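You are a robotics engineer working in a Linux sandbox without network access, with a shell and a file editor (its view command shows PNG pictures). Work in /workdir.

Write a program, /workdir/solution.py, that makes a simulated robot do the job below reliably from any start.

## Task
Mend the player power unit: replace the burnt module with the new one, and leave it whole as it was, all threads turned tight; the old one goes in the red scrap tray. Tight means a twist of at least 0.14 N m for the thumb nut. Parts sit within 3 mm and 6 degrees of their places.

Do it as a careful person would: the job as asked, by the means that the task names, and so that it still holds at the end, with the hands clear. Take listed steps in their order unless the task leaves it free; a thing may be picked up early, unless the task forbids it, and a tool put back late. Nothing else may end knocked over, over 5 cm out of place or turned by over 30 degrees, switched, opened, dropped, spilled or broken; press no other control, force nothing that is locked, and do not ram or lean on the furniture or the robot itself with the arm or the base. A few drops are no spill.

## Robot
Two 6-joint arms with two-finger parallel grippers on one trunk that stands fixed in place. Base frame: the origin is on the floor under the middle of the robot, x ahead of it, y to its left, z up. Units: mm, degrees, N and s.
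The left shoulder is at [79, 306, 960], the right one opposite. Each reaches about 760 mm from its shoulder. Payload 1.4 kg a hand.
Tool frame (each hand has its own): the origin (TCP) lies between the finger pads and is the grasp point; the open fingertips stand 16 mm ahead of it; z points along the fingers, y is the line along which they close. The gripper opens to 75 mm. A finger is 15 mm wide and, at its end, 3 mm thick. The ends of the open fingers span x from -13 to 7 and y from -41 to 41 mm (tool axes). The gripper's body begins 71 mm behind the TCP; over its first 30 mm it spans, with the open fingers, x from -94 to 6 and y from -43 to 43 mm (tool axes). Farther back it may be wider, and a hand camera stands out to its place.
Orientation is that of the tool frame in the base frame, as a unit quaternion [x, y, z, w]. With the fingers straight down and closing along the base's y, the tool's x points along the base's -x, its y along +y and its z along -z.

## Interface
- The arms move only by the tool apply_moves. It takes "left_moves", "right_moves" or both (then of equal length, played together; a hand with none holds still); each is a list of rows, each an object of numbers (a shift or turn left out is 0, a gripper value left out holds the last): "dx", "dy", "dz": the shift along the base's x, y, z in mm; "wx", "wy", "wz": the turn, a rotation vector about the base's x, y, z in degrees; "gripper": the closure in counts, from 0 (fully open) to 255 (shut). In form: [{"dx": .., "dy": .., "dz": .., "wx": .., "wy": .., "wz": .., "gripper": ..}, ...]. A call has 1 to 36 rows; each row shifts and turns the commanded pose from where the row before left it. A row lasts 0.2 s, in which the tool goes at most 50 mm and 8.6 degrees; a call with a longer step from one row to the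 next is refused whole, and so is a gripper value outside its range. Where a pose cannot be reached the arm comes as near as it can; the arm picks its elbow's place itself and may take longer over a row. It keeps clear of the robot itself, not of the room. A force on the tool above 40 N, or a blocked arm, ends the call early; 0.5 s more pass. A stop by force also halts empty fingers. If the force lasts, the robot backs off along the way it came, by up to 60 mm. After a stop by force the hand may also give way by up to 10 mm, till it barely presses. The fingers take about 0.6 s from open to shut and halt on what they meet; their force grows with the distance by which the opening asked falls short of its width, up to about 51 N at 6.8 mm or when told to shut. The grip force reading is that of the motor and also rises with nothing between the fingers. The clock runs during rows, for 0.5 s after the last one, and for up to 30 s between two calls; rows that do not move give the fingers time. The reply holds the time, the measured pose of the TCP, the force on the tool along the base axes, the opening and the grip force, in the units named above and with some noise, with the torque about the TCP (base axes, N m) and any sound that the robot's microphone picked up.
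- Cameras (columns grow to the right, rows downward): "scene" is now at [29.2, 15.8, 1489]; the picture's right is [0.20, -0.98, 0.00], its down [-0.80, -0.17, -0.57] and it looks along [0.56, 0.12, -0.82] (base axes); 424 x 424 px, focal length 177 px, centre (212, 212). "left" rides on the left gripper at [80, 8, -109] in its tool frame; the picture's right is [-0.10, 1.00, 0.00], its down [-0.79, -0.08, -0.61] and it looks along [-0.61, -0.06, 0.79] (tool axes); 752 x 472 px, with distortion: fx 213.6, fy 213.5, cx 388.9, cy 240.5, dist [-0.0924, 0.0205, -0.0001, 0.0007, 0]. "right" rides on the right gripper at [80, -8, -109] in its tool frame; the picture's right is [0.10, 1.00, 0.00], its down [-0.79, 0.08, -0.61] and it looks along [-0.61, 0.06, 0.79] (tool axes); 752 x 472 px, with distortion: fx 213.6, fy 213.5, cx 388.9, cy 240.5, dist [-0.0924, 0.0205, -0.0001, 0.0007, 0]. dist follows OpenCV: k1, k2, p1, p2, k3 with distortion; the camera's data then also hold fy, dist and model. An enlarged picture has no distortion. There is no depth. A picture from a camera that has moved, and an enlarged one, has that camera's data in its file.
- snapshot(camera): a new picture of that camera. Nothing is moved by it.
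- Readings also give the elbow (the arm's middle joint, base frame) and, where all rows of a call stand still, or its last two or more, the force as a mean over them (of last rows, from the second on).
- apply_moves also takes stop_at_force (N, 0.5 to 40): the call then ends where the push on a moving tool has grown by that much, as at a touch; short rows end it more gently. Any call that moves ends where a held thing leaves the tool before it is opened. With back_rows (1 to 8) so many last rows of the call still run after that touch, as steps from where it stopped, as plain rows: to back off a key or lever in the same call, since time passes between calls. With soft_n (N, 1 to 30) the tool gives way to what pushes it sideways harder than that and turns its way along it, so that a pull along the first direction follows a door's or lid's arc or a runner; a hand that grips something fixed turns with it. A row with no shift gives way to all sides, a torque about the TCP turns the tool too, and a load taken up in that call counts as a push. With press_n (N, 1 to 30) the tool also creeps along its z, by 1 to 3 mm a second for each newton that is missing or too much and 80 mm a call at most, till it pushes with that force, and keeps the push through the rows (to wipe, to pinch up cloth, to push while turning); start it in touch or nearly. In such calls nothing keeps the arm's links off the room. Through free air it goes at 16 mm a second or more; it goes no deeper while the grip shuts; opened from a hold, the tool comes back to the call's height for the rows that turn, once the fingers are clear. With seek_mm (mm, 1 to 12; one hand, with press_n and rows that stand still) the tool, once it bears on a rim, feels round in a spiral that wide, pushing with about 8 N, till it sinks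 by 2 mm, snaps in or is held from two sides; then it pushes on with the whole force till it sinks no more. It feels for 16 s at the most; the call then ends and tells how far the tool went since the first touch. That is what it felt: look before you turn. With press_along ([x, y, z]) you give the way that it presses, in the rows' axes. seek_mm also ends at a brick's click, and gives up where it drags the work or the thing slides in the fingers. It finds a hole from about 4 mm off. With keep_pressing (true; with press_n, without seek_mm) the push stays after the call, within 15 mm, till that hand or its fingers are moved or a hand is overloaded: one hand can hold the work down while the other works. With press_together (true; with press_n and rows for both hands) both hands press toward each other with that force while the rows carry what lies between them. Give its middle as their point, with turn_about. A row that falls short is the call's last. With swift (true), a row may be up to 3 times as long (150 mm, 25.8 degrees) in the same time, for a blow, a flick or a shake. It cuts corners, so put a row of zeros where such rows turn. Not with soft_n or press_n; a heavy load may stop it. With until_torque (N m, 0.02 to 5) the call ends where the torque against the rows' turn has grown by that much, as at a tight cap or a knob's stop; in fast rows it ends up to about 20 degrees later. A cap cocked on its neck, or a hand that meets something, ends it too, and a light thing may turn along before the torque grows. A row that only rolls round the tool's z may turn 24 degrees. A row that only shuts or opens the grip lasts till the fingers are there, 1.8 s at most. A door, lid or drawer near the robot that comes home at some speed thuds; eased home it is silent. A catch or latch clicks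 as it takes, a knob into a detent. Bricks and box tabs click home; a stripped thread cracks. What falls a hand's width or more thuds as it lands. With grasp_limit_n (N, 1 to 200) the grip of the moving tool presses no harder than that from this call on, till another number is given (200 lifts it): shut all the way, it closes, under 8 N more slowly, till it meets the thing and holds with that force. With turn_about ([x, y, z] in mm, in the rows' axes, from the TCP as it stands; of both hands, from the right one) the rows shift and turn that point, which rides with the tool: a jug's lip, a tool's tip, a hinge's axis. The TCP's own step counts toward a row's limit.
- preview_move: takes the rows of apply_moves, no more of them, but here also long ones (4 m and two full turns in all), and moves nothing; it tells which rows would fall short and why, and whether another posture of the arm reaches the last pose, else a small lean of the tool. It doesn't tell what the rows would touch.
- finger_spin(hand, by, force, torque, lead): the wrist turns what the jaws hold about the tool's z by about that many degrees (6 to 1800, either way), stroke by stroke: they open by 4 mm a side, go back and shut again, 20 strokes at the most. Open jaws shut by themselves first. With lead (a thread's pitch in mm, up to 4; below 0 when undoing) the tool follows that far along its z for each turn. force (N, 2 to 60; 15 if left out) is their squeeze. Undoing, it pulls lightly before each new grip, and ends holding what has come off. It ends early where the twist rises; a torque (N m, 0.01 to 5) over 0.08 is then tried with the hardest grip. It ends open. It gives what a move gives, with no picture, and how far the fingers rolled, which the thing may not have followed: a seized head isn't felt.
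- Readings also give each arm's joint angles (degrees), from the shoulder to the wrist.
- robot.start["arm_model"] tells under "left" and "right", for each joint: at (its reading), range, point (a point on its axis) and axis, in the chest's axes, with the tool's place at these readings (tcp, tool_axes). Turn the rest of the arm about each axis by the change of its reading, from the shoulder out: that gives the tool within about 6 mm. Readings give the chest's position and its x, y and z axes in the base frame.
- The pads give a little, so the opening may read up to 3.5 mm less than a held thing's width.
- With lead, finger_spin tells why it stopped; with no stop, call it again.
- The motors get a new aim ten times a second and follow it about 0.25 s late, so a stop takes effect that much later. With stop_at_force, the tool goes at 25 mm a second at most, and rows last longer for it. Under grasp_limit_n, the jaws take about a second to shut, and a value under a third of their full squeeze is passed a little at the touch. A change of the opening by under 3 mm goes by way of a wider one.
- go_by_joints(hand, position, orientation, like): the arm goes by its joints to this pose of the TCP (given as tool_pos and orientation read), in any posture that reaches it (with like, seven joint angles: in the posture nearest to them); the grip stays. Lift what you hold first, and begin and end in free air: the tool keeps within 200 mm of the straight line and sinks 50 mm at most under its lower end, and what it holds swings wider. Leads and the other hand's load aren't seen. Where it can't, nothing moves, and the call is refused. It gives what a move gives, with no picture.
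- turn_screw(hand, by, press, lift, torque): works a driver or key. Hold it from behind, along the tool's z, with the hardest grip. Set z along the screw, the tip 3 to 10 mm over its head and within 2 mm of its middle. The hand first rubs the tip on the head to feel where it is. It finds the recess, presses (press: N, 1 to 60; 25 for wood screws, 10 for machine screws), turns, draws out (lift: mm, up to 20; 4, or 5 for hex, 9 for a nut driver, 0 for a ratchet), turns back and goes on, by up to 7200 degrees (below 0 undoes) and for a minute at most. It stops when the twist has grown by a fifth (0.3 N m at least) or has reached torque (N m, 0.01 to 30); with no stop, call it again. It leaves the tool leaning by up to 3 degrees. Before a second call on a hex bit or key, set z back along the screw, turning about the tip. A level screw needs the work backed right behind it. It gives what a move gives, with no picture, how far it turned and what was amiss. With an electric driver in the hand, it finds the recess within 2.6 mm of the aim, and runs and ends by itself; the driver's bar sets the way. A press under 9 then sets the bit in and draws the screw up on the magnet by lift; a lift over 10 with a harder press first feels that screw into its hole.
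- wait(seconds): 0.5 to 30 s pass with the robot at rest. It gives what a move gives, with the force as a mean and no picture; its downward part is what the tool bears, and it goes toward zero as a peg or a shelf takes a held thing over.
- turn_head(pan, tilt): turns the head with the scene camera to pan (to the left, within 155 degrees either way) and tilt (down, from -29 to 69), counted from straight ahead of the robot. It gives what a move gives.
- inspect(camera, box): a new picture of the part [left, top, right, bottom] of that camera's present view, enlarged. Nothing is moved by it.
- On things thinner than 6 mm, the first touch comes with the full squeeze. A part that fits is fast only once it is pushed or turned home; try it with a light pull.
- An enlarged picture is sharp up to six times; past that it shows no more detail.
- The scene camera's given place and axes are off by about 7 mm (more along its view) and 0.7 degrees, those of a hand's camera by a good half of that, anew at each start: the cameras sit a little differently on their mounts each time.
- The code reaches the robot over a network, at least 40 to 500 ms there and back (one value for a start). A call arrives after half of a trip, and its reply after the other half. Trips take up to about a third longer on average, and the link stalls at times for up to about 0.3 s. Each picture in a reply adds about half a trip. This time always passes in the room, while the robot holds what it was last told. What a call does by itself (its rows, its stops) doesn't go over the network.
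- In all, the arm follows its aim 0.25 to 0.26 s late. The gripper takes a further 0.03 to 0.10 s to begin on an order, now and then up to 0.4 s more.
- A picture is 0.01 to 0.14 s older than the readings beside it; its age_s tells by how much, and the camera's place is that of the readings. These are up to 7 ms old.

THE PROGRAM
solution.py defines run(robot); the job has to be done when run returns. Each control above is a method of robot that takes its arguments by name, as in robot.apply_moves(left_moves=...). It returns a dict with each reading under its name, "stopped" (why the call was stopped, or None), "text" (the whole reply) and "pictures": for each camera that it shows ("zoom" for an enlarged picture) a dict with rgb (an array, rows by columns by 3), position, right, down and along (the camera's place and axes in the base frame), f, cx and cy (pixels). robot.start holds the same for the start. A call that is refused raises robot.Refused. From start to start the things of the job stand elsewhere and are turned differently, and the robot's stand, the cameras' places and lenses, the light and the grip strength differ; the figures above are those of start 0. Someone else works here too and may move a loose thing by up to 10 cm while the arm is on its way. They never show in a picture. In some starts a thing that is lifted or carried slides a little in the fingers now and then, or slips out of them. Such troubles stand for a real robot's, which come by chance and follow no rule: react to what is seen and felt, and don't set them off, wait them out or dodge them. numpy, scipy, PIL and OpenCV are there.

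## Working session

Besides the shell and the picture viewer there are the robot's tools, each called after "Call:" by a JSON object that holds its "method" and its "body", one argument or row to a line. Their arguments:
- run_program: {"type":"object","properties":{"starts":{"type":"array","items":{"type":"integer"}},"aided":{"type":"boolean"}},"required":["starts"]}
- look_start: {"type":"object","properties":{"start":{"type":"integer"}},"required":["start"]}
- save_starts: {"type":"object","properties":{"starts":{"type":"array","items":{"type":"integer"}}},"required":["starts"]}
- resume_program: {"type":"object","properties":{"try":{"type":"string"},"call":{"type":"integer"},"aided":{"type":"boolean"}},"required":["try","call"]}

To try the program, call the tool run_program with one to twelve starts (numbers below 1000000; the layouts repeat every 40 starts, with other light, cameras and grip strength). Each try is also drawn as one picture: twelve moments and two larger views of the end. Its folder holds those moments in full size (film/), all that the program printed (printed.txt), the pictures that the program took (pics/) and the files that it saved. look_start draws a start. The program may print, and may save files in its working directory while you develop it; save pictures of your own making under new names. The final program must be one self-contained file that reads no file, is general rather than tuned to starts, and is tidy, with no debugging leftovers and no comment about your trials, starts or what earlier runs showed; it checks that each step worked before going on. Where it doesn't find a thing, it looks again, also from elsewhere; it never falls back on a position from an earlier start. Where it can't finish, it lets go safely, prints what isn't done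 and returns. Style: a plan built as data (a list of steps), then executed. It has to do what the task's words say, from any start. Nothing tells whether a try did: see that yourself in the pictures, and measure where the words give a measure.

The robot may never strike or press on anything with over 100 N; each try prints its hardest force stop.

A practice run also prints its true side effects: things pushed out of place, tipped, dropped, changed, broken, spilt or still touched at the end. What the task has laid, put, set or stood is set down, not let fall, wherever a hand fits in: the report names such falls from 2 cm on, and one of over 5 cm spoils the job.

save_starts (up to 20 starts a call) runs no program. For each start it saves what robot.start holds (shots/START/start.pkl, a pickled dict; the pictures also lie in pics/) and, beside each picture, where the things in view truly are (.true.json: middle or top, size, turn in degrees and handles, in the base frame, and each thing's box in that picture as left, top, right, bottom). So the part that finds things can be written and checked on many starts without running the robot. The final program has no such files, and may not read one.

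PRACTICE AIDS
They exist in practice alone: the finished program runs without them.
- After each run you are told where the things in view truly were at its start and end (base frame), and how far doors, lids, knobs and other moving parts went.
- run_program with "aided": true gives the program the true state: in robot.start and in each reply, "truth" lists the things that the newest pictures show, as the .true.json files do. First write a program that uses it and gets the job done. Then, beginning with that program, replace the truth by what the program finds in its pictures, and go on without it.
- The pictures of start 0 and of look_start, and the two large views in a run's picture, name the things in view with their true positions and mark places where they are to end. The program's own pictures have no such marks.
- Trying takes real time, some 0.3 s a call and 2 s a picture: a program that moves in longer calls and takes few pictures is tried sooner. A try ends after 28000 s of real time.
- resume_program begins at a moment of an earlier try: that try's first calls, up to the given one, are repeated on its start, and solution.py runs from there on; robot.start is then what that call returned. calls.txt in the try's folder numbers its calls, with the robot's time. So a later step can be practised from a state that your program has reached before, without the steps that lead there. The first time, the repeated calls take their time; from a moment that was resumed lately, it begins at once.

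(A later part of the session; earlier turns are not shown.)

```bash
cd /workdir; cat dev/core.py dev/harness.py
```

```text
"""loads the program's sources, plus dev helpers"""
import glob,pickle,os,json,time
for _f in sorted(glob.glob('/workdir/src/[0-9]*.py')): exec(compile(open(_f).read(),_f,'exec'))
np.set_printoptions(suppress=True,precision=2,linewidth=170)
def load(f): return pickle.load(open(f if f.endswith('pkl') else f+'.pkl','rb'))
def keep(view,name,world=None,**more):
    cv2.imwrite(name+'.png',view.rgb[...,::-1])
    pic=dict(rgb=view.rgb,f=view.focal,cx=view.centre[0]+.5,cy=view.centre[1]+.5,position=view.given[:3,3],right=view.given[:3,0],down=view.given[:3,1],along=view.given[:3,2])
    pickle.dump(dict(pic=pic,camera=view.camera,C=None if world is None else world.camera(view),U=None if world is None else world.unit(),state=None if world is None else world.state,**more),open(name+'.pkl','wb'))
def box_points(T,x0,x1,y0,y1,z0,z1): return apply(T,[(x,y,z) for x in(x0,x1) for y in(y0,y1) for z in(z0,z1)])
def draw(view,items,f=None,sc=1.5):
    im=cv2.resize(view.rgb[...,::-1].copy(),None,fx=sc,fy=sc,interpolation=cv2.INTER_CUBIC)
    for shape,T,*bl in items:
        e=shape.visible(T,*bl)
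        for u in view.project(apply(T,e[:,0])):
            if np.abs(u).max()<5000: cv2.circle(im,tuple(int(x) for x in (u+.5)*sc),1,(0,255,0),-1)
    if view.camera!='scene': im=np.ascontiguousarray(im[::-1,::-1])
    if f: cv2.imwrite(f,im)
    return im
def sheet(ims,cols,f='/workdir/v.png',sc=1):
    h=max(i.shape[0] for i in ims); w=max(i.shape[1] for i in ims); rows=-(-len(ims)//cols); M=np.zeros((rows*h,cols*w,3),np.uint8)
    for k,i in enumerate(ims): M[k//cols*h:k//cols*h+i.shape[0],k%cols*w:k%cols*w+i.shape[1]]=i
    cv2.imwrite(f,cv2.resize(M,None,fx=sc,fy=sc,interpolation=cv2.INTER_AREA))
def rectify(view,T,z,x0,x1,y0,y1,s,grid=10):
    X,Y=np.meshgrid(np.arange(x0,x1,1/s),np.arange(y1,y0,-1/s))
    uv=view.project(apply(T,np.stack([X,Y,X*0+z],-1))).astype(np.float32)
    im=cv2.remap(view.rgb[...,::-1].copy(),uv[...,0],uv[...,1],cv2.INTER_CUBIC)
    if grid:
        for x in range(int(np.ceil(x0/grid))*grid,int(x1),grid):
            u=int(round((x-x0)*s)); im[::4,u]=(0,255,0); cv2.putText(im,str(x),(u+1,12),0,.4,(0,255,255))
        for y in range(int(np.ceil(y0/grid))*grid+grid,int(y1),grid):
            v=int(round((y1-y)*s)); im[v,::4]=(0,255,0); cv2.putText(im,str(y),(1,v-2),0,.4,(0,255,255))
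    return im
def brief(arm,tag=''):
    r=arm.link.readings; h=arm.name; T=inv(arm.world.unit())@arm.tool()
    extra=[l for l in r['text'].split('\n') if not l.startswith(('t:','left_','right_','chest','head pan','left joints','right joints','stops so','stopped in'))]
    print(tag,'t',r['t'],h[0],'U',T[:3,3],rotvec(T[:3,:3]@np.diag([-1,1,-1])).round(1),'F',r[h+'_contact_force'],'M',r[h+'_ft_torque'],'op',r[h+'_opening'],r[h+'_gripper_force'],(r['stopped'] or '')[:70],extra or '')
def tell(truth,*names):
    for t in truth or []:
        if any(n in t['name'] for n in names): print('   ',t['name'],t.get('centre'),t.get('yaw'),t.get('tilt'),t.get('foot_top_z'),{k:v for k,v in t.items() if k not in('name','centre','size','yaw','tilt','foot_top_z','box')} or '')
class Spy:
    """keeps the newest truth"""
    def __init__(s,robot): s._r=robot; s.start=robot.start; s.Refused=robot.Refused; s.truth=robot.start.get('truth'); s.calls=0
    def __getattr__(s,n):
        f=getattr(s._r,n)
        def g(**k):
            r=f(**k); s.calls+=1
            if r.get('truth'): s.truth=r['truth']
            return r
        return g
"""runs the plan with logging, state dumps per step and resume"""
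from core import *
import core, traceback, sys
LOG=open('log.txt','a',buffering=1)
def log(*a): print(*a,file=LOG)
def plain(v):
    if isinstance(v,(list,tuple)): return all(plain(x) for x in v)
    if isinstance(v,(dict,set)): return all(plain(x) for x in (v.values() if isinstance(v,dict) else v))
    return v is None or isinstance(v,(np.ndarray,np.generic,float,int,str,bool))
def objects(job):
    o=dict(job=job,bench=job.bench,world=job.world,left=job.left,right=job.right); o.update(job.things); return o
STATIC={'size','paint','faces','grip','seat','turns','corners','middle','outline','name','mounts'}
def dump(job,f,**more): pickle.dump(dict(objs={n:{k:v for k,v in o.__dict__.items() if k not in STATIC and plain(v)} for n,o in objects(job).items()},**more),open(f,'wb'))
def both(*a): log('!!!!!',*a); print(*a)
core.print=both
class Dev:
    def __init__(s,robot,resume=None):
        s.r=Spy(robot); first=robot.start; s.step=0; s.n=0
        if first['t']>0:
            d=load(resume); s.r.start=load(d['start']); s.startfile=d['start']
        else:
            s.startfile=os.getcwd()+'/start.pkl'; pickle.dump(first,open(s.startfile,'wb'))
        s.job=job=Job(s.r)
        if first['t']>0:
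            job.link.readings=first; s.step=d['step']; s.r.calls=d['calls']
            for n,o in objects(job).items(): o.__dict__.update(d['objs'].get(n,{}))
        s.patch()
    def t(s): return '%5.1f #%d'%(s.job.link.readings['t'],s.r.calls)
    def patch(s):
        job=s.job; w=job.world; b=job.bench; search,learn,call=w.search,w.learn,job.link.call
        names={id(t.shape):t.name for t in job.things.values()}
        def search2(view,shape,parent,local,slack,blockers=()):
            t0=time.time(); f=search(view,shape,parent,local,slack,blockers); s.n+=1; nm=names.get(id(shape),'fingers')
            E=inv(w.camera(view))@parent(w.state)@local; d=twist(inv(E)@f.pose); tag='v%03d_%s'%(s.n,nm.replace(' ',''))
            log(s.t(),tag,view.camera[0],'sc %.2f n %d'%(f.score,f.count),'d',d[:3].round(1),d[3:].round(1),'%.1fs'%(time.time()-t0))
            back=inv(w.camera(view)); cv2.imwrite(tag+'.jpg',draw(view,[(shape,f.pose,[(x,back@T) for x,T in blockers])],sc=1))
            pickle.dump(dict(png=cv2.imencode('.png',view.rgb)[1],f=view.focal,c=view.centre,given=view.given,camera=view.camera,C=w.camera(view),E=E,fit=tuple(f),U=w.unit(),blockers=[(x,back@T) for x,T in blockers],truth=s.r.truth),open(tag+'.pkl','wb'))
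            return f
        w.search=search2
        po=b.pick_out
        def po2(view,thing,rise=None):
            t0=time.time(); S=po(view,thing,rise); T=S[0].pose if S else None; s.n+=1; tag='v%03d_find_%s'%(s.n,thing.name.replace(' ',''))
            log(s.t(),tag,view.camera[0],['%.2f %s y%.0f t%.0f'%(x.worth,x.middle.round(0),yaw_of(x.pose),tilt_of(x.pose)) for x in S],'%.1fs'%(time.time()-t0))
            cv2.imwrite(tag+'.jpg',draw(view,[] if T is None else [(thing.shape,inv(w.camera(view))@T)],sc=1))
            pickle.dump(dict(png=cv2.imencode('.png',view.rgb)[1],f=view.focal,c=view.centre,given=view.given,camera=view.camera,C=w.camera(view),U=w.unit(),truth=s.r.truth,known={n:(t.on,t.place) for n,t in b.things.items()}),open(tag+'.pkl','wb'))
            return S
        b.pick_out=po2
        def call2(name,**k):
            r=call(name,**k)
            if name in('apply_moves','finger_spin','wait'):
                arm=job.right if 'right_moves' in k or k.get('hand')=='right' else job.left; h=arm.name; T=inv(w.unit())@arm.tool()
                fr=sys._getframe(1); st=[]
                while fr and len(st)<9:
                    if fr.f_code.co_name not in('call','follow','line','<genexpr>','call2') and 'src' in fr.f_code.co_filename: st.append(fr.f_code.co_name)
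                    fr=fr.f_back
                extra=[l for l in r['text'].split('\n') if not l.startswith(('t:','left_','right_','chest','head pan','left joints','right joints','stops so','stopped in'))]
                log(s.t(),h[0],'<'.join(st[:2]),'U',(T@inv(PINCH))[:3,3].round(1),'F',r[h+'_contact_force'],*(['Mz',r[h+'_ft_torque'][2]] if 'tighten' in st else []),'op',r[h+'_opening'],('lead %.1f'%(arm.linkage.forward(arm.joints()+arm.lead)-arm.linkage.forward(arm.joints()))[2,3] if arm.lead.any() else ''),(r['stopped'] or ''),extra or '')
            return r
        job.link.call=call2
        osf=b.off_seat
        def os2(thing):
            v=osf(thing); fr=sys._getframe(1); fr.f_code.co_name!='turn_nut' and log('      off',thing.name,fr.f_code.co_name,v.round(2),'tilt %.1f'%tilt_of(b.pose(thing)),s.true(thing)); return v
        b.off_seat=os2
    TRUE={'clamp':'heat sink clamp','case':'power unit case'}
    def true(s,thing):
        tr={t['name']:t for t in s.r.truth or []}; c=tr.get('power unit case')
        if not c: return ''
        U=inv(flat(*c['centre'][:2],750,c['yaw'])); key=s.TRUE.get(thing.name,thing.name); key='nut' if 'nut' in key else key
        return [(apply(U,t['centre']).round(0).tolist(),t.get('tilt'),*([wrap(t['yaw']-c['yaw'])] if key=='nut' else [])) for n,t in tr.items() if n==key or (key in n and key!='heat sink')]
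    def save(s,tag=None):
        dump(s.job,'state%s.pkl'%(s.step if tag is None else tag),step=s.step,calls=s.r.calls,start=s.startfile)
    def go(s,upto=99,tries=1):
        job=s.job
        while s.step<min(upto,len(PLAN)):
            step=PLAN[s.step]; s.save(); log('=====',s.step,step,s.t(),time.strftime('%H:%M:%S'),'cpu %.0f'%time.process_time()); t0=time.time()
            try:
                if tries>1: ok=carry_out(job,step)
                else: getattr(job,step[0])(*step[1:]); ok=True
            except Exception as e:
                ok=False; log(traceback.format_exc()); print('step',s.step,step,s.t(),repr(e)[:200])
            if not ok: s.save('_fail'); return False
            s.step+=1
        s.save(); log('===== end',s.step,s.t()); print('reached step',s.step,s.t()); return True
def start_no(): return int(os.getcwd().split('start')[-1])
def dropper(d,plan,seed=0):
    """opens the fingers during a carry, as a slip would; plan: {(step index): number of drops}"""
    job=d.job; call=job.link.call; rng=np.random.default_rng(seed); plan=dict(plan)
    def call3(name,**k):
        h='left' if 'left_moves' in k else 'right'; arm=job.bench.arms[h]; th=job.bench.held_by(arm)
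        if name=='apply_moves' and k.get('swift') and th and plan.get(d.step,0)>0 and len(k[h+'_moves'])>3 and arm.opening()>th.width-GIVE:
            plan[d.step]-=1; rows=[dict(r) for r in k[h+'_moves']]; i=int(rng.integers(0,len(rows)-1)); rows=rows[:i+3]
            rows[i]['gripper']=counts(min(75,th.width+8)); call(name,**{h+'_moves':rows},swift=True)
            r=dict(call(name,**{h+'_moves':[{'gripper':counts(th.width-SQUEEZE)},{},{},{},{},{}]})); r['stopped']='DROP TEST row %d of %d'%(i,len(k[h+'_moves']))
            d.r.snapshot(camera='scene'); log('   DROPPED',th.name,d.true(th)); return r
        return call(name,**k)
    job.link.call=call3
```

```bash
cd /workdir; cat src/85_job.py src/90_run.py
```

```text
# ---------------------------------------------------------------- the steps of the job

STROKE = 200.0                          # degrees that the wrist turns a nut at a time
PITCH = 0.8
STROKE_RISE = PITCH * STROKE / 360
TIGHT, TIGHT_ENOUGH = 0.3, 0.23         # N m as they read, with about 0.025 of the wrist's own friction
BEARING = 20.0                          # N on the nut, so that the unit does not turn along
PROBES = (((0, 0), (0, 0)), ((0, 0), (1.2, 0), (-1.2, 0)), ((0, 0), (0, 1.2), (0, -1.2)))   # after each look
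STACK = ("new module", "heat sink", "clamp", "cover")   # from the bottom up
GAZES = ((12, 55), (24, 49), (2, 60), (12, 44))         # pan and tilt of the head


class Job(Hands):
    """Each step reads the state that it finds, so that it can be begun again after a setback."""

    def __init__(self, robot):
        super().__init__(robot)
        self.home = None                # where the unit stood
        self.working_place = None       # where it was brought to be worked on
        self.fitted = set()             # the parts of the stack that were seen to lie flat on their seats
        self.gazes = cycle(GAZES)

    def recover(self):
        for arm in (self.left, self.right):
            self.withdraw(arm)
        if not self.bench.unit_found:
            self.locate_unit()

    def locate_unit(self):
        """Find the unit with the head camera, from another angle each time, then look at it from close by."""
        bench = self.bench
        pan, tilt = next(self.gazes)
        self.link.call("turn_head", pan=pan, tilt=tilt)
        views = self.overview()
        bench.find_unit(views)
        bench.find_fixtures(views[-1])
        arm = self.go_over(apply(self.world.unit(), (0, 0, 54)), 45, self.left)
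        if arm is None:
            bench.unit_found = False
            raise Setback("neither hand can get a view of the power unit")
        if not bench.held_by(arm):
            bench.see_fingers(arm)
        bench.see_unit(arm)
        return views

    def note_loose(self, views):
        """Note where the things stand that the unit and the hands have to keep clear of."""
        for thing in (self.things[name] for name in (*LANDMARKS, "new module")):
            if thing.on in (None, "bench"):
                self.bench.note(thing, [views[1], views[0], views[2]])

    def survey(self):
        views = self.locate_unit()
        self.bench.find_fixtures(views[-1])
        self.note_loose(views)

    def slide_unit(self, way):
        """Slide the closed unit by the cover's knob, bearing part of its weight."""
        arm, cover, world = self.left, self.things["cover"], self.world
        self.close_in(arm, cover, self.planner.knob_grip(world.unit(), way[-1]), cover.grip.width)
        self.shut_on(arm, cover, cover.grip.width)
        hold = inv(world.unit()) @ arm.tool()
        if self.home is None:
            self.home = world.unit()
        try:
            arm.push(-2.5)
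            for T in way:
                arm.line(T @ hold, step=10, down=-2.5)
            goal = way[-1] @ hold
            arm.line(blend(pose(np.r_[arm.tool()[:2, 3], goal[2, 3]], arm.tool()[:3, :3]), goal, 1.9), step=6, down=-2.5)
            arm.push(0)
        finally:
            T = arm.tool() @ inv(hold)
            world.state[World.UNIT] = *T[:2, 3], yaw_of(T)
            world.loosen(World.UNIT, (3, 3, 2))
        arm.grip(cover.grip.width + Planner.SPARE)
        arm.shift(dz=Planner.HOVER)
        self.bench.see_unit(arm)
        if np.greater(apart(world.unit(), way[-1]), (20, 10)).any():
            raise Setback("the power unit has not come along")

    def draw_near(self):
        self.slide_unit(self.planner.working_place())
        self.working_place = self.world.unit()

    def put_back(self):
        self.note_loose(self.overview())
        self.slide_unit(self.planner.way_home(self.home))

    def nut_pose(self, T, turn):
        """The tool upright round a nut at this pose, turned by that much from the middle of the wrist's range."""
        return flat(*T[:3, 3], self.left.heading(T[:3, 3]) + turn) @ self.things[NUTS[0]].grip_pose()

    def see_nut(self, nut):
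        """How high the nut stands over its seat."""
        self.world.loosen(World.UNIT, (1.5, 1.5, 1))
        self.bench.see_unit(self.left)
        if not any(self.bench.see(self.left, nut, slack) for slack in ((0.5, 0.5, 2, 1, 1, 0.1), (1, 1, 4, 3, 3, 0.1))):
            self.lose(nut, "does not show on its stud")
        height = self.bench.off_seat(nut)[2]
        nut.place = shifted(nut.seat.place, dz=max(height, 0))
        return height

    def go_to_nut(self, nut, turn):
        T = self.bench.pose(nut)
        self.close_in(self.left, nut, inv(T) @ self.nut_pose(T, turn), nut.grip.width)

    def arc(self, nut, first, last):
        return [self.nut_pose(self.bench.pose(nut), turn) for turn in np.linspace(first, last, 10)]

    def turn_nut(self, nut, strokes):
        """Quick strokes of the wrist on a nut that turns freely; counted below zero they screw it on."""
        way = np.sign(strokes)
        for _ in range(abs(strokes)):
            arc = self.arc(nut, -way * STROKE / 2, way * STROKE / 2)
            self.left.settle(arc[0], 1.5)
            loaded = [shifted(T, dz=min(0, 2.5 * way)) for T in arc[1:]]
            self.left.follow([nut.grip.width - 2.5, *loaded, arc[-1], nut.grip.width + 10, *arc[-2::-1]], swift=True)
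            nut.place = shifted(nut.place, dz=way * STROKE_RISE)

    def unscrew(self, name):
        nut, arm = self.things[name], self.left
        if nut.on == "unit":
            self.go_to_nut(nut, -STROKE / 2)
            for _ in range(7):
                near_end = self.see_nut(nut) > nut.seat.rest - 1.2
                self.turn_nut(nut, 3)
                if near_end:
                    break
            self.see_nut(nut)
            arm.settle(self.nut_pose(self.bench.pose(nut), -STROKE / 2), 1)
            self.draw_off(nut)
        self.lay_aside(nut)

    def draw_off(self, thing):
        """Pull the thing straight up off the unit, no harder than it takes."""
        arm = self.left
        self.shut_on(arm, thing, thing.grip.width)
        held, start = inv(arm.tool()) @ self.bench.pose(thing), arm.tool()

        def rise():
            return arm.tool()[2, 3] - start[2, 3]
        for pull in (3, 4.5, 6, 7.5, 9) if thing.seat.snaps else ():
            arm.push(-pull)
            if rise() > 3:
                break
        for height in (11, thing.seat.lift + 4):
            arm.line(shifted(start, dz=height), step=6, down=-thing.weight)
            if rise() < 0.35 * height:
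                arm.line(start, step=6, down=0)
                raise Setback(f"the {thing.name} does not come off")
        thing.on, thing.place, thing.width, arm.lead = arm.name, held, thing.grip.width, np.zeros(6)
        self.world.loosen(World.UNIT, (1, 1, 1))
        self.in_hand(arm, thing)

    def lay_aside(self, thing):
        """Leave the thing on the bench, clear of the unit."""
        for _ in range(4):
            if thing.on is None:
                self.search(thing)
            if thing.on == "bench":
                unit = Obstacles([(solid, self.bench.pose(part)) for part in self.bench.unit_parts() for solid in part.solids])
                if unit.clearance(outline_at(thing, self.bench.pose(thing))) > 7:
                    return
                self.pick_up(thing, self.left)
            self.hand_over(self.bench.arms[thing.on], thing, self.left)
        raise Setback(f"the {thing.name} does not lie clear of the unit")

    def free(self, thing):
        """Take a part that sits on the unit into the left hand."""
        self.fitted.discard(thing.name)
        inside = thing.name in INNER_PARTS
        if inside and not self.holding:
            self.stand_back(self.left)
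            self.hold_unit()
        self.close_in(self.left, thing, thing.grip_pose(lean=25 if inside else None), thing.grip.width)
        self.draw_off(thing)

    def take_off(self, name):
        thing = self.things[name]
        if thing.on == "unit":
            self.free(thing)
        self.lay_aside(thing)

    def in_tray(self, thing):
        """Whether the thing lies in the tray, as a fresh look at the tray shows."""
        bench, tray = self.bench, self.things["tray"]
        if tray.on and apart(bench.pose(tray), bench.pose(thing))[0] > 150:
            return False
        if not (tray.on and bench.see(bench.arms[thing.seen_by], tray)):
            self.search(tray)
        return (np.abs(apply(inv(bench.pose(tray)) @ bench.pose(thing), thing.middle)) < (40, 36, 22)).all()

    def scrap(self, name):
        thing, tray = self.things[name], self.things["tray"]
        if thing.on == "unit":
            self.free(thing)
        self.stand_back(self.right)
        for _ in range(5):
            if thing.on is None or thing.on == "bench" and thing.seen_by == "scene":
                self.search(thing)
            if thing.on == "bench":
                if self.in_tray(thing):
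                    return
                self.pick_up(thing, self.left)
            arm = self.bench.arms[thing.on]
            self.search(tray, arm)
            tool = self.planner.tray_spot(arm, thing)
            if tool is None:
                self.hand_over(arm, thing, self.other(arm))
                self.pick_up(thing, self.other(arm))
                continue
            self.travel(arm, shifted(tool, dz=30))
            if not self.bench.see(arm, tray):
                self.lose(tray, "does not show where it stood")
            self.lay_down(arm, thing, tool)
        raise Setback(f"the {thing.name} does not lie in the tray")

    def over_seat(self, thing, height):
        """The tool's pose that brings the held thing that high over its seat."""
        seat = self.world.unit() @ thing.seat.place
        usual = self.nut_pose(seat, STROKE / 2) if thing.name in NUTS else seat @ thing.grip_pose()
        poses = [seat @ flat(0, 0, height, turn) @ inv(thing.place) for turn in thing.turns]
        return min(poses, key=lambda T: apart(T, usual)[1])

    def lower(self, thing):
        """Lower the held thing till it is borne; gives how high it then stands over its seat."""
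        for _ in range(int(thing.seat.entry / 4) + 4):
            if self.left.sink(4) > 3 + 2.5 * thing.weight:
                break
        return self.bench.off_seat(thing)[2]

    def gauge(self, nut):
        """Touch the cover with the held nut: a picture gives its direction well, but hardly its distance."""
        arm, bench = self.left, self.bench
        inward = self.world.unit()[:3, 0] * -0.3 * nut.seat.place[0, 3]
        for height in (nut.seat.entry + 7, 4):
            arm.line(shifted(self.over_seat(nut, height), *inward))
        error = self.lower(nut)
        if abs(error) > 3.5:
            self.start_afresh(nut, f"meets the cover {error:.1f} mm from where it should")
        sight = apply(bench.pose(nut), NUT_DISC) - arm.eye()
        bench.put(nut, arm.name, shifted(bench.pose(nut), *(-error * sight / sight[2])))
        arm.shift(dz=nut.seat.entry + 8)
        arm.line(self.over_seat(nut, nut.seat.entry + 6))
        bench.see_unit(arm)

    def offer(self, thing):
        """Bring the held thing over its mate, looking at both on the way down."""
        arm, bench, seat = self.left, self.bench, thing.seat
        self.travel(arm, self.over_seat(thing, seat.lift + 12))
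        bench.see_unit(arm)
        if not self.well_held(arm, thing):
            raise Setback(f"the {thing.name} does not show in the fingers as it should")
        self.check_under(thing)
        arm.settle(self.over_seat(thing, seat.entry + 9), 1.5)
        if thing.name != "cover":       # it hides the case from here on
            bench.see_unit(arm)
        self.in_hand(arm, thing)
        if thing.name in NUTS:
            self.gauge(thing)

    def rub_in(self, thing):
        """Circle the held thing on its mate under a light load, so that it drops in where it fits."""
        middle = self.over_seat(thing, self.bench.off_seat(thing)[2])
        spiral = [rot(z=angle) @ (6 * np.sin(np.radians(angle / 6)), 0, 0) for angle in range(0, 1081, 40)]
        self.left.push(1.5)
        self.left.follow([shifted(middle, *offset) for offset in spiral], down=1.5)
        self.lower(thing)

    def press_home(self, thing):
        """Whether it snaps in under a push, and then stands a pull that is lighter than the unit."""
        for force in (3, 5.5, 8):
            self.left.push(force)
            if "snap" in self.link.heard:
                self.left.push(-2)
                return self.bench.off_seat(thing)[2] < 3
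        self.left.push(0)
        return False

    def feel_in(self, thing, probe):
        """Whether the held thing goes home when it is lowered this far off the middle of its seat."""
        arm, seat = self.left, thing.seat
        arm.settle(shifted(self.over_seat(thing, seat.entry + 2), *probe), 0.7)
        if seat.rest + 1 < self.lower(thing) < seat.entry + 3.5:
            self.rub_in(thing)
        if arm.opening() < thing.width - GIVE:
            self.lose(thing, "has slipped out of the fingers")
        *aside, height = self.bench.off_seat(thing)
        placed = -4 < height < seat.inside and (norm(aside) < 4 or "snap" in self.link.heard)
        return placed and (not seat.snaps or self.press_home(thing))

    def mate(self, thing):
        """Get the thing into the left hand and put it onto its mate."""
        self.fetch(thing, self.left)
        self.stand_back(self.right)
        for probes in PROBES:
            self.offer(thing)
            self.link.heard = ""
            if any(self.feel_in(thing, probe) for probe in probes):
                return
            self.withdraw(self.left)
        if thing.name == "clamp":
            self.fitted.discard("heat sink")
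        self.start_afresh(thing, "does not go home")

    def start_afresh(self, thing, why):
        """Lay the held thing aside, to be looked at and gripped anew."""
        self.withdraw(self.left)
        self.lay_aside(thing)
        self.lose(thing, why)

    def check_seat(self, thing):
        """Look whether a part of the stack lies flat on its seat."""
        self.fitted.discard(thing.name)
        if not self.bench.see(self.left, thing, (2, 2, 2, 3, 3, 3)):
            self.lose(thing, "does not show on its seat")
        if not self.bench.on_seat(thing, max(3, thing.seat.entry / 2)):
            raise Setback(f"the {thing.name} does not lie flat on its seat")
        thing.place = thing.seat.place
        self.fitted.add(thing.name)

    def check_under(self, thing):
        """The heat sink lies loose till the clamp holds it, and the clamp can push it off."""
        if thing.name == "clamp":
            self.check_seat(self.things["heat sink"])

    def fit(self, name):
        """Put a part of the stack on its seat; a lower one that has come out of place is fitted again first."""
        thing, arm = self.things[name], self.left
        for level, lower in enumerate(STACK[:STACK.index(name)]):
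            if lower not in self.fitted:
                for upper in STACK[:level:-1]:
                    self.take_off(upper)
                self.fit(lower)
        if thing.on == "unit":
            self.free(thing)
        self.mate(thing)
        arm.push(0.5 + thing.weight)
        self.let_go(arm, thing, "unit")
        if name != "cover":
            self.bench.see_unit(arm)
        self.check_seat(thing)
        self.check_under(thing)
        self.bench.see_unit(arm)

    def screw_on(self, name):
        """Run the nut down by quick strokes till it is near its seat, and by slow ones from there on."""
        nut, arm = self.things[name], self.left
        near = 2 if nut.on == "unit" else 0.7
        if nut.on == "unit":
            self.go_to_nut(nut, STROKE / 2)
        else:
            self.mate(nut)
            arm.push(0.5)
            self.bench.put(nut, "unit", self.world.unit() @ shifted(nut.seat.place, dz=nut.seat.rest))
            arm.grip(nut.grip.width + 10)
        for turn in range(14):
            height = self.see_nut(nut)
            if apart(self.world.unit(), self.working_place)[1] > 20:
                arm.shift(dz=Planner.HOVER)
                self.draw_near()
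                raise Setback("the power unit has turned along")
            if turn > 2 and height > nut.seat.rest - 1.2:
                arm.settle(self.nut_pose(self.bench.pose(nut), STROKE / 2), 1)
                self.draw_off(nut)
                self.start_afresh(nut, "does not take the thread")
            if height > near + STROKE_RISE:
                self.turn_nut(nut, -min(int((height - near) / STROKE_RISE), 4))
            elif self.tighten(nut) > TIGHT_ENOUGH and self.see_nut(nut) < 1.2:
                return arm.shift(dz=Planner.HOVER)
        raise Setback(f"the {name} does not turn tight")

    def tighten(self, nut):
        """A slow stroke with the hardest grip; gives the greatest twist that it met.

        Once the nut is down the twist rises within an eighth of a turn, so the stroke goes no farther than that.
        """
        arm, readings, twists, turn, under_load = self.left, [0, 0, 0], [0], 0, 0
        arm.settle(shifted(self.nut_pose(self.bench.pose(nut), STROKE / 2), dz=1.5), 1)
        arm.grip(0)
        arm.push(BEARING)
        start = arm.tool()
        while turn < STROKE - 10 and twists[-1] < TIGHT and under_load < 45:
            step = 12 if turn and max(readings[-2:]) < TIGHT / 2 else 4
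            turn, under_load = turn + step, under_load + step * (twists[-1] > TIGHT / 3)
            arm.line(turned(start, rot(z=-turn), start[:3, 3]), rows=2, down=BEARING)
            readings.append(arm.reading("ft_torque")[2])
            twists.append(max(np.mean(readings[-3:]), readings[-1] - 0.1))
        arm.push(0)
        arm.follow([nut.grip.width + 10, *self.arc(nut, STROKE / 2 - turn, STROKE / 2)], swift=True)
        return max(twists)

    def stand_clear(self):
        for arm in (self.right, self.left):
            self.stand_back(arm)

    def empty_hands(self):
        """Set down whatever is still held."""
        for arm in (self.left, self.right):
            self.withdraw(arm)
            thing = self.bench.held_by(arm)
            if thing:
                self.set_down(arm, thing, self.planner.halfway(arm, thing, arm))


# ---------------------------------------------------------------- the plan

PLAN = [
    ("survey",),
    ("draw_near",),
    ("unscrew", "left nut"),
    ("unscrew", "right nut"),
    ("take_off", "cover"),
    ("take_off", "clamp"),
    ("take_off", "heat sink"),
    ("scrap", "burnt module"),
    ("fit", "new module"),
    ("fit", "heat sink"),
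    ("fit", "clamp"),
    ("fit", "cover"),
    ("screw_on", "right nut"),
    ("screw_on", "left nut"),
    ("put_back",),
    ("stand_clear",),
]
RETREAT = [("empty_hands",), ("stand_clear",)]
ATTEMPTS = 12


def carry_out(job, step):
    """Whether the step was done, in one of several attempts."""
    for attempt in range(ATTEMPTS):
        try:
            if attempt:
                job.recover()
            getattr(job, step[0])(*step[1:])
            return True
        except Setback as setback:
            print(f"{' '.join(step)}: {setback}")
    return False


def run(robot):
    job = Job(robot)
    for index, step in enumerate(PLAN):
        if not carry_out(job, step):
            for last_step in RETREAT:
                carry_out(job, last_step)
            print("Not done:", "; ".join(" ".join(step) for step in PLAN[index:]))
            return
    print("The power unit is mended.")
```

```bash
cd /workdir; cat src/80_hands.py src/60_bench.py
```

```text
# ---------------------------------------------------------------- handling things

REST = {"left": downward(240, 430, 985, 35, 10), "right": downward(200, -350, 985, -12, 10)}
SQUEEZE = 7.0                           # the fingers are told to shut this much tighter than a thing is wide
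GIVE = 4.5                              # on a thing, they do not read more than this under its width
ASIDE = {"cover": (20, 330), "clamp": (90, 160), "heat sink": (90, 210)}    # where parts wait, from the unit


class Hands:
    """Looking for things, taking them and setting them down."""

    def __init__(self, robot):
        self.link = Link(robot)
        self.bench = Workbench(self.link)
        self.planner, self.world, self.things = Planner(self.bench), self.bench.world, self.bench.things
        self.left, self.right = self.bench.arms.values()
        self.holding = False            # the right hand holds the unit down
        self.misses = []                # the tool's poses in grips that failed

    def travel(self, arm, goal, opening=None):
        if arm is self.right and self.holding:
            self.holding = False
            arm.push(0)
            arm.shift(dz=50)
        way = self.planner.route(arm, goal, arm.opening() if opening is None else opening)
        arm.follow(way, opening=opening, swift=True)

    def stand_back(self, arm):
        if apart(arm.tool(), REST[arm.name])[0] > 30:
            self.travel(arm, REST[arm.name])

    def overview(self):
        """The head camera's pictures, with both arms out of its way."""
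        for arm in (self.right, self.left):
            self.stand_back(arm)
        return self.bench.scene_views()

    def other(self, arm):
        return self.right if arm is self.left else self.left

    def go_over(self, point, radius, arm=None, side=0):
        """Bring this hand's camera, or else the nearer one that can see it, over a point; gives that arm or None."""
        arms = sorted(self.bench.arms.values(), key=lambda one: (one is not arm, norm(point - one.linkage.base)))
        for viewer in arms:
            self.stand_back(self.other(viewer))
            goal = self.planner.viewpoint(viewer, point, radius, side)
            if goal is not None:
                if np.greater(apart(viewer.tool(), goal), (45, 20)).any():
                    self.travel(viewer, goal, None if self.bench.held_by(viewer) else 50)
                    self.bench.take_bearings(viewer)
                return viewer
        return None

    def scan(self, thing, arm):
        """Pictures that may show the thing: where it last was, all of the bench, then the bench bit by bit."""
        def from_above(x, y, radius):
            point = apply(self.world.bench(), (x, y, 20))
            viewer = self.go_over(point, radius, arm, thing.sides[0])
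            return [viewer.look(apply(pose(point), np.c_[circle(0, 0, 150), np.zeros(20)]))] if viewer else []
        last = self.world.unit()[:3, 3] if thing.last_known is None else thing.last_known
        if thing.last_known is not None:
            yield from from_above(*last[:2], 50)
        yield from self.overview()[:2]
        arm = None
        for x, y in sorted(product(self.bench.edge + np.array([90, 210]), range(-200, 700, 150)),
                           key=lambda cell: norm(cell - last[:2])):
            yield from from_above(x, y, 70)

    def confirm(self, thing, hint, arm):
        """Whether a close look bears a sighting out; the thing is then taken to lie there."""
        bench, top = self.bench, np.r_[hint.middle[:2], apply(hint.pose, thing.corners)[:, 2].max()]
        viewer = self.go_over(top, thing.size.max() / 2, arm, thing.sides[0])
        for sighting in bench.pick_out(viewer.look(around(hint.pose, thing.corners, 30)), thing) if viewer else ():
            if sighting.worth > SURE:
                bench.believe(thing, sighting)
                if bench.see(viewer, thing):
                    return True
                thing.on = None
        return False

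    def search(self, thing, arm=None):
        """Find a loose thing from close by. Faint sightings are followed up last."""
        bench, hints = self.bench, []
        bench.forget(thing)

        def follow_up(least, most):
            for _ in range(most):
                best = max(hints, key=lambda hint: bench.promise(thing, hint), default=None)
                if best is None or bench.promise(thing, best) < least:
                    break
                if self.confirm(thing, best, arm):
                    return True
                hints[:] = [hint for hint in hints if norm(hint.middle - best.middle) > 25]
            return False

        def found_in(view):
            hints.extend(bench.pick_out(view, thing))
            return follow_up(LIKELY, 2)
        if not (any(map(found_in, self.scan(thing, arm))) or follow_up(0, 5)):
            self.lose(thing, "is not to be found")
        if thing.seat and bench.on_seat(thing, thing.seat.entry):
            bench.put(thing, "unit")
            raise Setback(f"the {thing.name} lies on its seat")

    def lose(self, thing, why):
        """A setback after which the thing is looked for anew, from another side."""
        self.bench.forget(thing)
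        thing.sides.rotate()
        raise Setback(f"the {thing.name} {why}")

    def close_in(self, arm, thing, grip, width):
        """Bring the open fingers round a thing, looking on the way down."""
        bench = self.bench

        def aim(height):
            return shifted(bench.pose(thing) @ grip, dz=height)
        planned = aim(0)
        self.travel(arm, aim(Planner.HOVER), min(width + Planner.SPARE, 75))
        for height in (12, 0):
            if thing.on == "unit":
                bench.see_unit(arm)
                if height > 10 and thing.name in INNER_PARTS and not bench.see(arm, thing, least=0.4):
                    self.lose(thing, "does not show on its seat")
            elif not bench.see(arm, thing) and height > 10:
                self.lose(thing, "does not show where it lay")
            if np.greater(apart(planned, aim(0)), (18, 14)).any():
                raise Setback(f"the {thing.name} is not where it was taken to be")
            arm.settle(aim(height), 2 if height > 10 else 1.2)
            if (arm.tool() - aim(height))[2, 3] > 4.5:
                raise Setback(f"the fingers do not get down to the {thing.name}")

    def shut_on(self, arm, thing, width):
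        if not width - GIVE < arm.grip(width - SQUEEZE) < width + 2.5:
            raise Setback(f"the fingers closed to {arm.opening():.1f} mm on the {thing.name}, which is {width:.0f} wide")

    def in_hand(self, arm, thing):
        """Whether the thing shows in the fingers; a setback if they have closed on nothing."""
        if arm.opening() < thing.width - GIVE:
            self.lose(thing, "has slipped out of the fingers")
        return self.bench.see(arm, thing) or self.bench.see(arm, thing, np.multiply(HELD, 3))

    def well_held(self, arm, thing):
        """Whether the thing shows in the fingers, in about the usual grip."""
        return self.in_hand(arm, thing) and any(
            np.less(apart(thing.grip_pose(turn) @ thing.place, np.eye(4)), (7, 17)).all() for turn in thing.turns)

    def pick(self, thing, grasp):
        arm, grip, width, held = grasp
        self.close_in(arm, thing, grip, width)
        self.shut_on(arm, thing, width)
        start = arm.tool()
        held = pose((inv(start) @ self.bench.pose(thing) @ grip)[:3, 3] * (1, 0, 1)) @ held
        arm.shift(dz=16 + 3 * thing.weight)
        if arm.tool()[2, 3] < start[2, 3] + 4:
            arm.shift(dz=-14)
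            self.lose(thing, "does not come up")
        thing.on, thing.place, thing.width = arm.name, held, width
        self.in_hand(arm, thing)

    def set_down(self, arm, thing, tool):
        """Lower the held thing till it is borne, if a spot was found for it, and let go."""
        if tool is None:
            raise Setback(f"there is no free spot for the {thing.name}")
        self.travel(arm, shifted(tool, dz=18))
        before = thing.place
        if self.in_hand(arm, thing):
            if thing.flip is not None and apart(before, thing.place)[1] > 120:
                before = before @ thing.flip
            if np.greater(apart(before, thing.place), (6, 10)).any():
                raise Setback(f"the {thing.name} has moved in the fingers")
            arm.line(shifted(tool @ before @ inv(thing.place), dz=5))
        if not any(arm.sink(7) > 3 for _ in range(6)):
            raise Setback(f"nothing bears the {thing.name}")
        arm.push(0.5)
        self.let_go(arm, thing, "bench")
        self.bench.put(thing, "bench", self.bench.rested(arm.eye(), thing, self.bench.pose(thing), 28))

    def let_go(self, arm, thing, on):
        self.bench.put(thing, on)
        arm.grip(min(thing.width + Planner.SPARE, 75))
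        arm.shift(dz=Planner.HOVER + 4)

    def lay_down(self, arm, thing, tool):
        """Set the held thing down and look how it lies."""
        self.set_down(arm, thing, tool)
        if not self.bench.see(arm, thing):
            self.search(thing, arm)

    def hand_over(self, arm, thing, taker):
        """Lay the held thing where the taker gets a better grip on it."""
        offset = ASIDE.get(thing.name, (25, 150)) if arm is taker is self.left else (0, -170)
        tool = self.planner.parking(arm, thing, taker, self.world.unit()[:2, 3] + offset)
        self.lay_down(arm, thing, self.planner.halfway(arm, thing, taker) if tool is None else tool)

    def pick_up(self, thing, taker):
        """Take a thing from the bench: by the taker's usual grip if it can, else by any that brings it nearer to that."""
        if thing.on is None or thing.seen_by not in self.bench.arms:
            self.search(thing)
        T = self.bench.pose(thing)

        def makeshifts():
            self.stand_back(taker)
            yield from self.planner.grasps(thing)

        def promising(grasp):
            return grasp and sum(np.less(apart(T @ grasp.grip, miss), (15, 20)).all() for miss in self.misses) < 2
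        self.stand_back(self.other(taker))
        usual = self.planner.usual_grasp(taker, thing, T, self.planner.obstacles(taker, thing))
        grasp = next(filter(promising, chain([usual], makeshifts())), None)
        if grasp is None:
            self.misses.clear()
            self.lose(thing, "lies where neither hand can get at it")
        try:
            self.pick(thing, grasp)
        except Setback:
            self.misses.append(T @ grasp.grip)
            if thing.on == "bench":
                self.bench.forget(thing)
            raise

    def fetch(self, thing, taker):
        """Get a thing into the taker's usual grip, by way of the bench as often as it takes."""
        for _ in range(8):
            arm = self.bench.arms.get(thing.on)
            if arm is None:
                self.pick_up(thing, taker)
            elif arm is taker and self.well_held(arm, thing):
                return
            else:
                self.hand_over(arm, thing, taker)
        raise Setback(f"the {thing.name} does not come into a good grip")

    def hold_unit(self):
        """The right hand's closed fingertips hold the open unit down by its transformer."""
        arm = self.right
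        if self.holding:
            return

        def aim(height):
            return shifted(holding_pose(arm, self.world.unit()), dz=height)
        self.travel(arm, arm.raised(aim(0), aim(95)[2, 3], 40), 40)
        self.bench.see_fingers(arm)
        self.bench.see_unit(arm)
        self.travel(arm, aim(40), 1)
        self.bench.see_unit(arm)
        arm.settle(aim(8), 2)
        self.holding = True
        arm.sink(14)
        for force in (2, 5):
            arm.push(force)
            if np.greater(np.abs((inv(self.world.unit()) @ (arm.tool() - aim(2.5)))[:3, 3]), (10, 13, 4)).any():
                raise Setback("the right hand does not bear on the transformer")

    def withdraw(self, arm):
        """Ease off, let go of all that is not carried, and come up into free air."""
        thing = self.bench.held_by(arm)
        if thing and arm.opening() < thing.width - GIVE:
            self.bench.forget(thing)
        if arm.lead.any():
            arm.push(0)
        if arm is self.right:
            self.holding = False
        if arm.reading("gripper_force") > 5 and arm.opening() > 3 and not self.bench.held_by(arm):
            arm.grip(min(arm.opening() + Planner.SPARE, 75))
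        T = arm.tool()
        if T[2, 3] < self.world.bench()[2, 3] + 100:
            arm.line(arm.raised(T, T[2, 3] + 35))


# ---------------------------------------------------------------- the things' places, and the looks that keep them true

SEATED = (0.7, 0.7, 0.5, 1, 1, 1.5)     # how far a thing may be from its believed place: mm and degrees
LYING = (4, 4, 1.5, 2, 2, 6)
ROUGH = (8, 8, 4, 3, 3, 6)              # as another camera saw it, or not flat on the bench
FLAT = (8, 8, 1, 1, 1, 6)
HELD = (2, 0.5, 2, 2, 5, 2)
GOOD_FIT, CLEAR_FIT = 0.6, 0.76
FARTHEST = 760.0                        # nothing beyond this x can be reached
FREE_DEPTH = 240.0                      # of the strip along the bench's edge on which things may be put
CLUTTER = Solid.prism(rectangle(0, 800, -50, 50), 0, 70)

Sighting = namedtuple("Sighting", "worth pose middle camera")


def around(T, points, margin):
    """The points at a pose, each with a cube round it."""
    return (apply(T, points)[:, None] + margin * np.array(list(product((-1, 1), repeat=3)))).reshape(-1, 3)


class Workbench:
    """A thing is on the "unit", on the "bench" or in a hand ("left", "right"); its place is in that frame."""

    def __init__(self, link):
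        self.link, self.world = link, World(link.readings)
        self.arms = {name: Arm(link, self.world, name) for name in ("left", "right")}
        self.things = make_things()
        self.top = Solid.prism(rectangle(100, 1400, -1000, 1200), -200, -1)
        self.edge, self.leaflet, self.unit_found = 200.0, None, False

    def frame(self, thing):
        """The pose of what the thing is on, as a function of the filter's state."""
        if thing.on in self.arms:
            hand, joints = thing.on, self.arms[thing.on].joints()
            return lambda state=None: self.world.tool(hand, joints, state)
        return self.world.unit if thing.on == "unit" else self.world.bench

    def pose(self, thing):
        return self.frame(thing)() @ thing.place

    def put(self, thing, on, T=None):
        """Note what the thing is on now."""
        T = self.pose(thing) if T is None else T
        thing.on = on
        thing.place = inv(self.frame(thing)()) @ T

    def forget(self, thing):
        if thing.on:
            thing.last_known, thing.on = apply(self.pose(thing), thing.middle), None

    def off_seat(self, thing):
        """How far the thing is from its seat, along the unit's axes."""
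        return (inv(self.world.unit()) @ self.pose(thing))[:3, 3] - thing.seat.place[:3, 3]

    def on_seat(self, thing, height):
        """Whether it is taken to lie level on its mate, less than this far up."""
        *aside, up = self.off_seat(thing)
        return norm(aside) < 3 and -3 < up < height and tilt_of(self.pose(thing)) < 4

    def held_by(self, arm):
        return next((thing for thing in self.things.values() if thing.on == arm.name), None)

    def unit_parts(self):
        return [thing for thing in self.things.values() if thing.on == "unit"]

    def solids(self, *without):
        """All that stands on the bench or is held, as solids with their poses."""
        solids = [(solid, self.pose(thing)) for thing in self.things.values() for solid in thing.solids
                  if thing.on and thing not in without and (self.unit_found or thing.on != "unit")]
        if self.leaflet is not None:
            solids.append((leaflet_solid(), self.world.bench() @ self.leaflet))
        return solids

    def clutter(self):
        """Blocks for the back of the bench, which is taken to be full but for the room round the things of the job."""
        corners = [apply(self.pose(thing), thing.corners) for thing in self.things.values() if thing.on in ("bench", "unit")]
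        corners = np.concatenate(corners)
        return [(CLUTTER, self.world.bench() @ flat(
            np.max(corners[np.abs(corners[:, 1] - y) < 85, 0] + 45, initial=self.edge + FREE_DEPTH), y, 0))
            for y in range(-400, 900, 100)]

    def blockers(self, *without):
        return self.solids(*without) + [(solid, arm.tool()) for arm in self.arms.values()
                                        for solid in finger_solids(round(arm.opening()))]

    def see_fingers(self, arm):
        """Learn how the hand's camera sits on the gripper."""
        view = arm.look(around(arm.tool(), [(4, -30, 0), (4, 30, 0)], 20))

        def tool(state):
            return self.world.tool(arm.name, self.world.joints_in(view), state)
        fit = self.world.search(view, fingers_shape(arm.opening()), tool, np.eye(4), np.zeros(6))
        if fit.score < GOOD_FIT:
            raise Setback(f"the {arm.name} fingers are not made out")
        self.world.learn(view, fit, tool, np.eye(4), np.zeros(6))

    def see_unit(self, arm):
        """Place the unit and the hand against each other, by the cover or else by the open case."""
        world, cover, case = self.world, self.things["cover"], self.things["case"]
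        outer, slack = (cover, (0.5, 0.5, 0.2, 0.2, 0.2, 0.4)) if cover.on == "unit" else (case, np.zeros(6))
        shape, local = outer.shape, outer.seat.place
        for doubt in ((0.5, 0.5, 0.3), (6, 6, 4), (30, 30, 12)):
            world.loosen(World.UNIT, doubt)
            view = arm.look(around(world.unit() @ local, shape.edges[::9, 0], 2 * doubt[0]))
            fit = world.search(view, shape, world.unit, local, slack, self.blockers(outer, case))
            if merit(fit) > GOOD_FIT:
                world.learn(view, fit, world.unit, local, slack)
                return
        self.unit_found = False
        raise Setback("the power unit does not show where it stood")

    def see(self, arm, thing, slack=None, least=GOOD_FIT):
        """Whether the thing shows near its believed place, which is then put right."""
        place, frame = thing.place, self.frame(thing)
        plain = thing.on == "bench" and lowest(thing, place) < 3 and levelled(thing, place) is not None
        if plain:
            place = lying_at(thing, *apply(place, thing.middle)[:2], 0, levelled(thing, place)[:3, :3])
        if slack is None:
            slack = {"unit": SEATED, "bench": LYING if plain and thing.seen_by == arm.name else ROUGH}.get(thing.on, HELD)
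        view = arm.look(around(self.pose(thing), thing.corners, 6 + 2 * slack[0]))
        places = [place] + ([] if thing.flip is None or thing.on == "unit" else [place @ thing.flip])
        fits = [self.world.search(view, thing.shape, frame, place, slack, self.blockers(thing)) for place in places]
        which = -1 if merit(fits[-1]) > merit(fits[0]) + (0.04 if thing.on in self.arms else 0.015) else 0
        if merit(fits[which]) < least:
            return False
        if plain or thing.on != "bench":
            trust = np.multiply(slack, 1 if merit(fits[which]) > CLEAR_FIT else 3)
            self.world.learn(view, fits[which], frame, places[which], trust)
        thing.place, thing.seen_by = inv(frame()) @ self.world.camera(view) @ fits[which].pose, arm.name
        return True

    def take_bearings(self, arm):
        """Put the hand's camera right by the big flat things that it has in view."""
        for thing in (self.things[name] for name in LANDMARKS if self.things[name].on):
            *across, depth = apply(inv(arm.tool() @ self.world.mounts[arm.name]) @ self.pose(thing), thing.middle)
            if depth < 350 and (np.abs(across) < np.multiply(depth, (1.3, 0.9))).all():
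                self.see(arm, thing, FLAT, least=SURE)

    def met(self, eye, points, *without):
        """For each line from the eye to a point, the share of its length at which it first meets a solid."""
        return np.min([solid.crossing(apply(inv(P), eye), apply(inv(P), points), 0) for solid, P in self.solids(*without)]
                      + [np.full(len(points), np.inf)], 0)

    def supported(self, eye, thing, T):
        """The poses along the line of sight at which the thing lies on the bench, or on what stands in that line."""
        ray, on_bench = apply(T, thing.middle) - eye, self.world.bench()[2, 3] - lowest(thing, T)
        rises = np.maximum((self.met(eye, apply(T, thing.shape.edges[::7, 0]), thing) - 1) * ray[2], on_bench) - on_bench
        rises = np.unique((np.r_[0, np.percentile(rises, (0, 70, 98), method="nearest")] / 2).round()) * 2
        return [shifted(T, *(ray * (on_bench + rise) / ray[2])) for rise in rises]

    def rested(self, eye, thing, T, within=12):
        """The nearest pose, as seen from there, in which the thing lies flat on something; T itself if it leans."""
        def doubt(rest):
            under = np.r_[apply(rest, thing.middle)[:2], self.world.bench()[2, 3]]
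            ground = under[2] + 100 * max(0, 1 - self.met(under + 100 * UP, under[None], thing)[0])
            return abs(rest[2, 3] - T[2, 3]) + min(8, abs(lowest(thing, rest) - ground))
        lying = levelled(thing, T, within)
        return T if lying is None else min(self.supported(eye, thing, lying), key=doubt)

    def pick_out(self, view, thing, rise=None):
        """The places in this view at which the thing may lie, the likeliest first; rise is its height, where known."""
        camera, height = self.world.camera(view), self.world.bench()[2, 3]
        bench_map, eye = BenchMap(view, camera, height, max(1.5, thing.size.max() / 50)), camera[:3, 3]
        likeness = bench_map.likeness(thing.paint)
        blockers = [(solid, inv(camera) @ T) for solid, T in self.blockers(thing)]
        twins = [apply(self.pose(other), other.middle) - eye for other in self.things.values()
                 if other is not thing and other.on and (other.size == thing.size).all()]

        def rests(T):
            return self.supported(eye, thing, T) if rise is None else [T]

        def possible(T):
            middle = apply(T, thing.middle)
            return self.edge - 10 < middle[0] < FARTHEST and all(
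                norm(np.cross(twin, middle - eye)) > 12 * norm(middle - eye) for twin in twins)

        def worth(fit):
            """How well its edges and its paint show, less what speaks against the pose."""
            T = camera @ fit.pose
            count = len(thing.shape.visible(fit.pose))
            whole = min(1, fit.count / np.clip(0.85 * count, 55, 0.4 * count + 50))
            unpainted = max(0, 0.55 * fit.count / max(count, 1) - bench_map.match(likeness, thing.shape, T)[0])
            afloat = min(abs(rest[2, 3] - T[2, 3]) for rest in rests(T))
            return (possible(T) * (fit.score + fit.even) / 2 * whole - 0.8 * unpainted - 0.004 * afloat
                    - 0.05 * (levelled(thing, T) is None))
        guesses = [rest for T in patches(bench_map, likeness, thing, rise or 0)[:30] if possible(T) for rest in rests(T)]
        fits = recognise(view, camera, thing, guesses[:45], blockers, worth)
        found = [(worth(fit), self.rested(eye, thing, camera @ fit.pose)) for fit in fits]
        return [Sighting(value, T, apply(T, thing.middle), view.camera) for value, T in found if value > FAINT]

    def promise(self, thing, sighting):
        """A sighting's worth, less what its place speaks against it: in the clutter at the back, or far from the last."""
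        away = 0 if thing.last_known is None else norm(sighting.middle - thing.last_known)
        return sighting.worth - 0.002 * max(0, sighting.middle[0] - self.edge - 270) - 0.0002 * away

    def believe(self, thing, sighting):
        self.put(thing, "bench", sighting.pose)
        thing.seen_by = sighting.camera

    def scene_views(self):
        """Pictures of the head camera: closer ones of the bench's left and right, then one of all of it."""
        plain = View(self.link.call("snapshot", camera="scene")["pictures"]["scene"], "scene")
        to_camera = inv(plain.given) @ self.world.bench()
        return [self.link.zoom("scene", plain.project(apply(to_camera, np.c_[rectangle(280, 720, *span), np.zeros(4)])))
                for span in ((-20, 520), (-380, 160), (-480, 720))]

    def find_unit(self, views):
        """Place the unit by the head camera's pictures: by the cover, or roughly by the open case."""
        world, closed = self.world, self.things["cover"].on == "unit"
        outer = self.things["cover" if closed else "case"]
        for view in views:
            for sighting in self.pick_out(view, outer, outer.seat.place[2, 3]):
                if sighting.worth > (SURE if closed else FAINT):
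                    world.state[World.UNIT] = *sighting.pose[:2, 3], yaw_of(sighting.pose) % 180 - 180
                    world.loosen(World.UNIT, (10, 10, 4))
                    if closed:
                        fit = world.search(view, outer.shape, world.unit, outer.seat.place, SEATED)
                        world.learn(view, fit, world.unit, outer.seat.place, SEATED)
                    self.unit_found = True
                    return
        raise Setback("the power unit is not in sight")

    def find_fixtures(self, view):
        """The bench's edge and the leaflet."""
        x, y, z = self.world.unit()[:3, 3]
        bench_map = BenchMap(view, self.world.camera(view), z)
        self.edge = bench_map.front_edge(x - 40, y - 100, y + 250)
        corner = bench_map.paper_corner(self.edge, y - 120)
        self.leaflet = None if corner is None else flat(*corner, 0)

    def note(self, thing, views):
        """Take a loose thing to lie where one of these pictures clearly shows it."""
        for view in views:
            best = max(self.pick_out(view, thing), key=lambda sighting: self.promise(thing, sighting), default=None)
            if best and self.promise(thing, best) > LIKELY:
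                self.believe(thing, best)
                return
```

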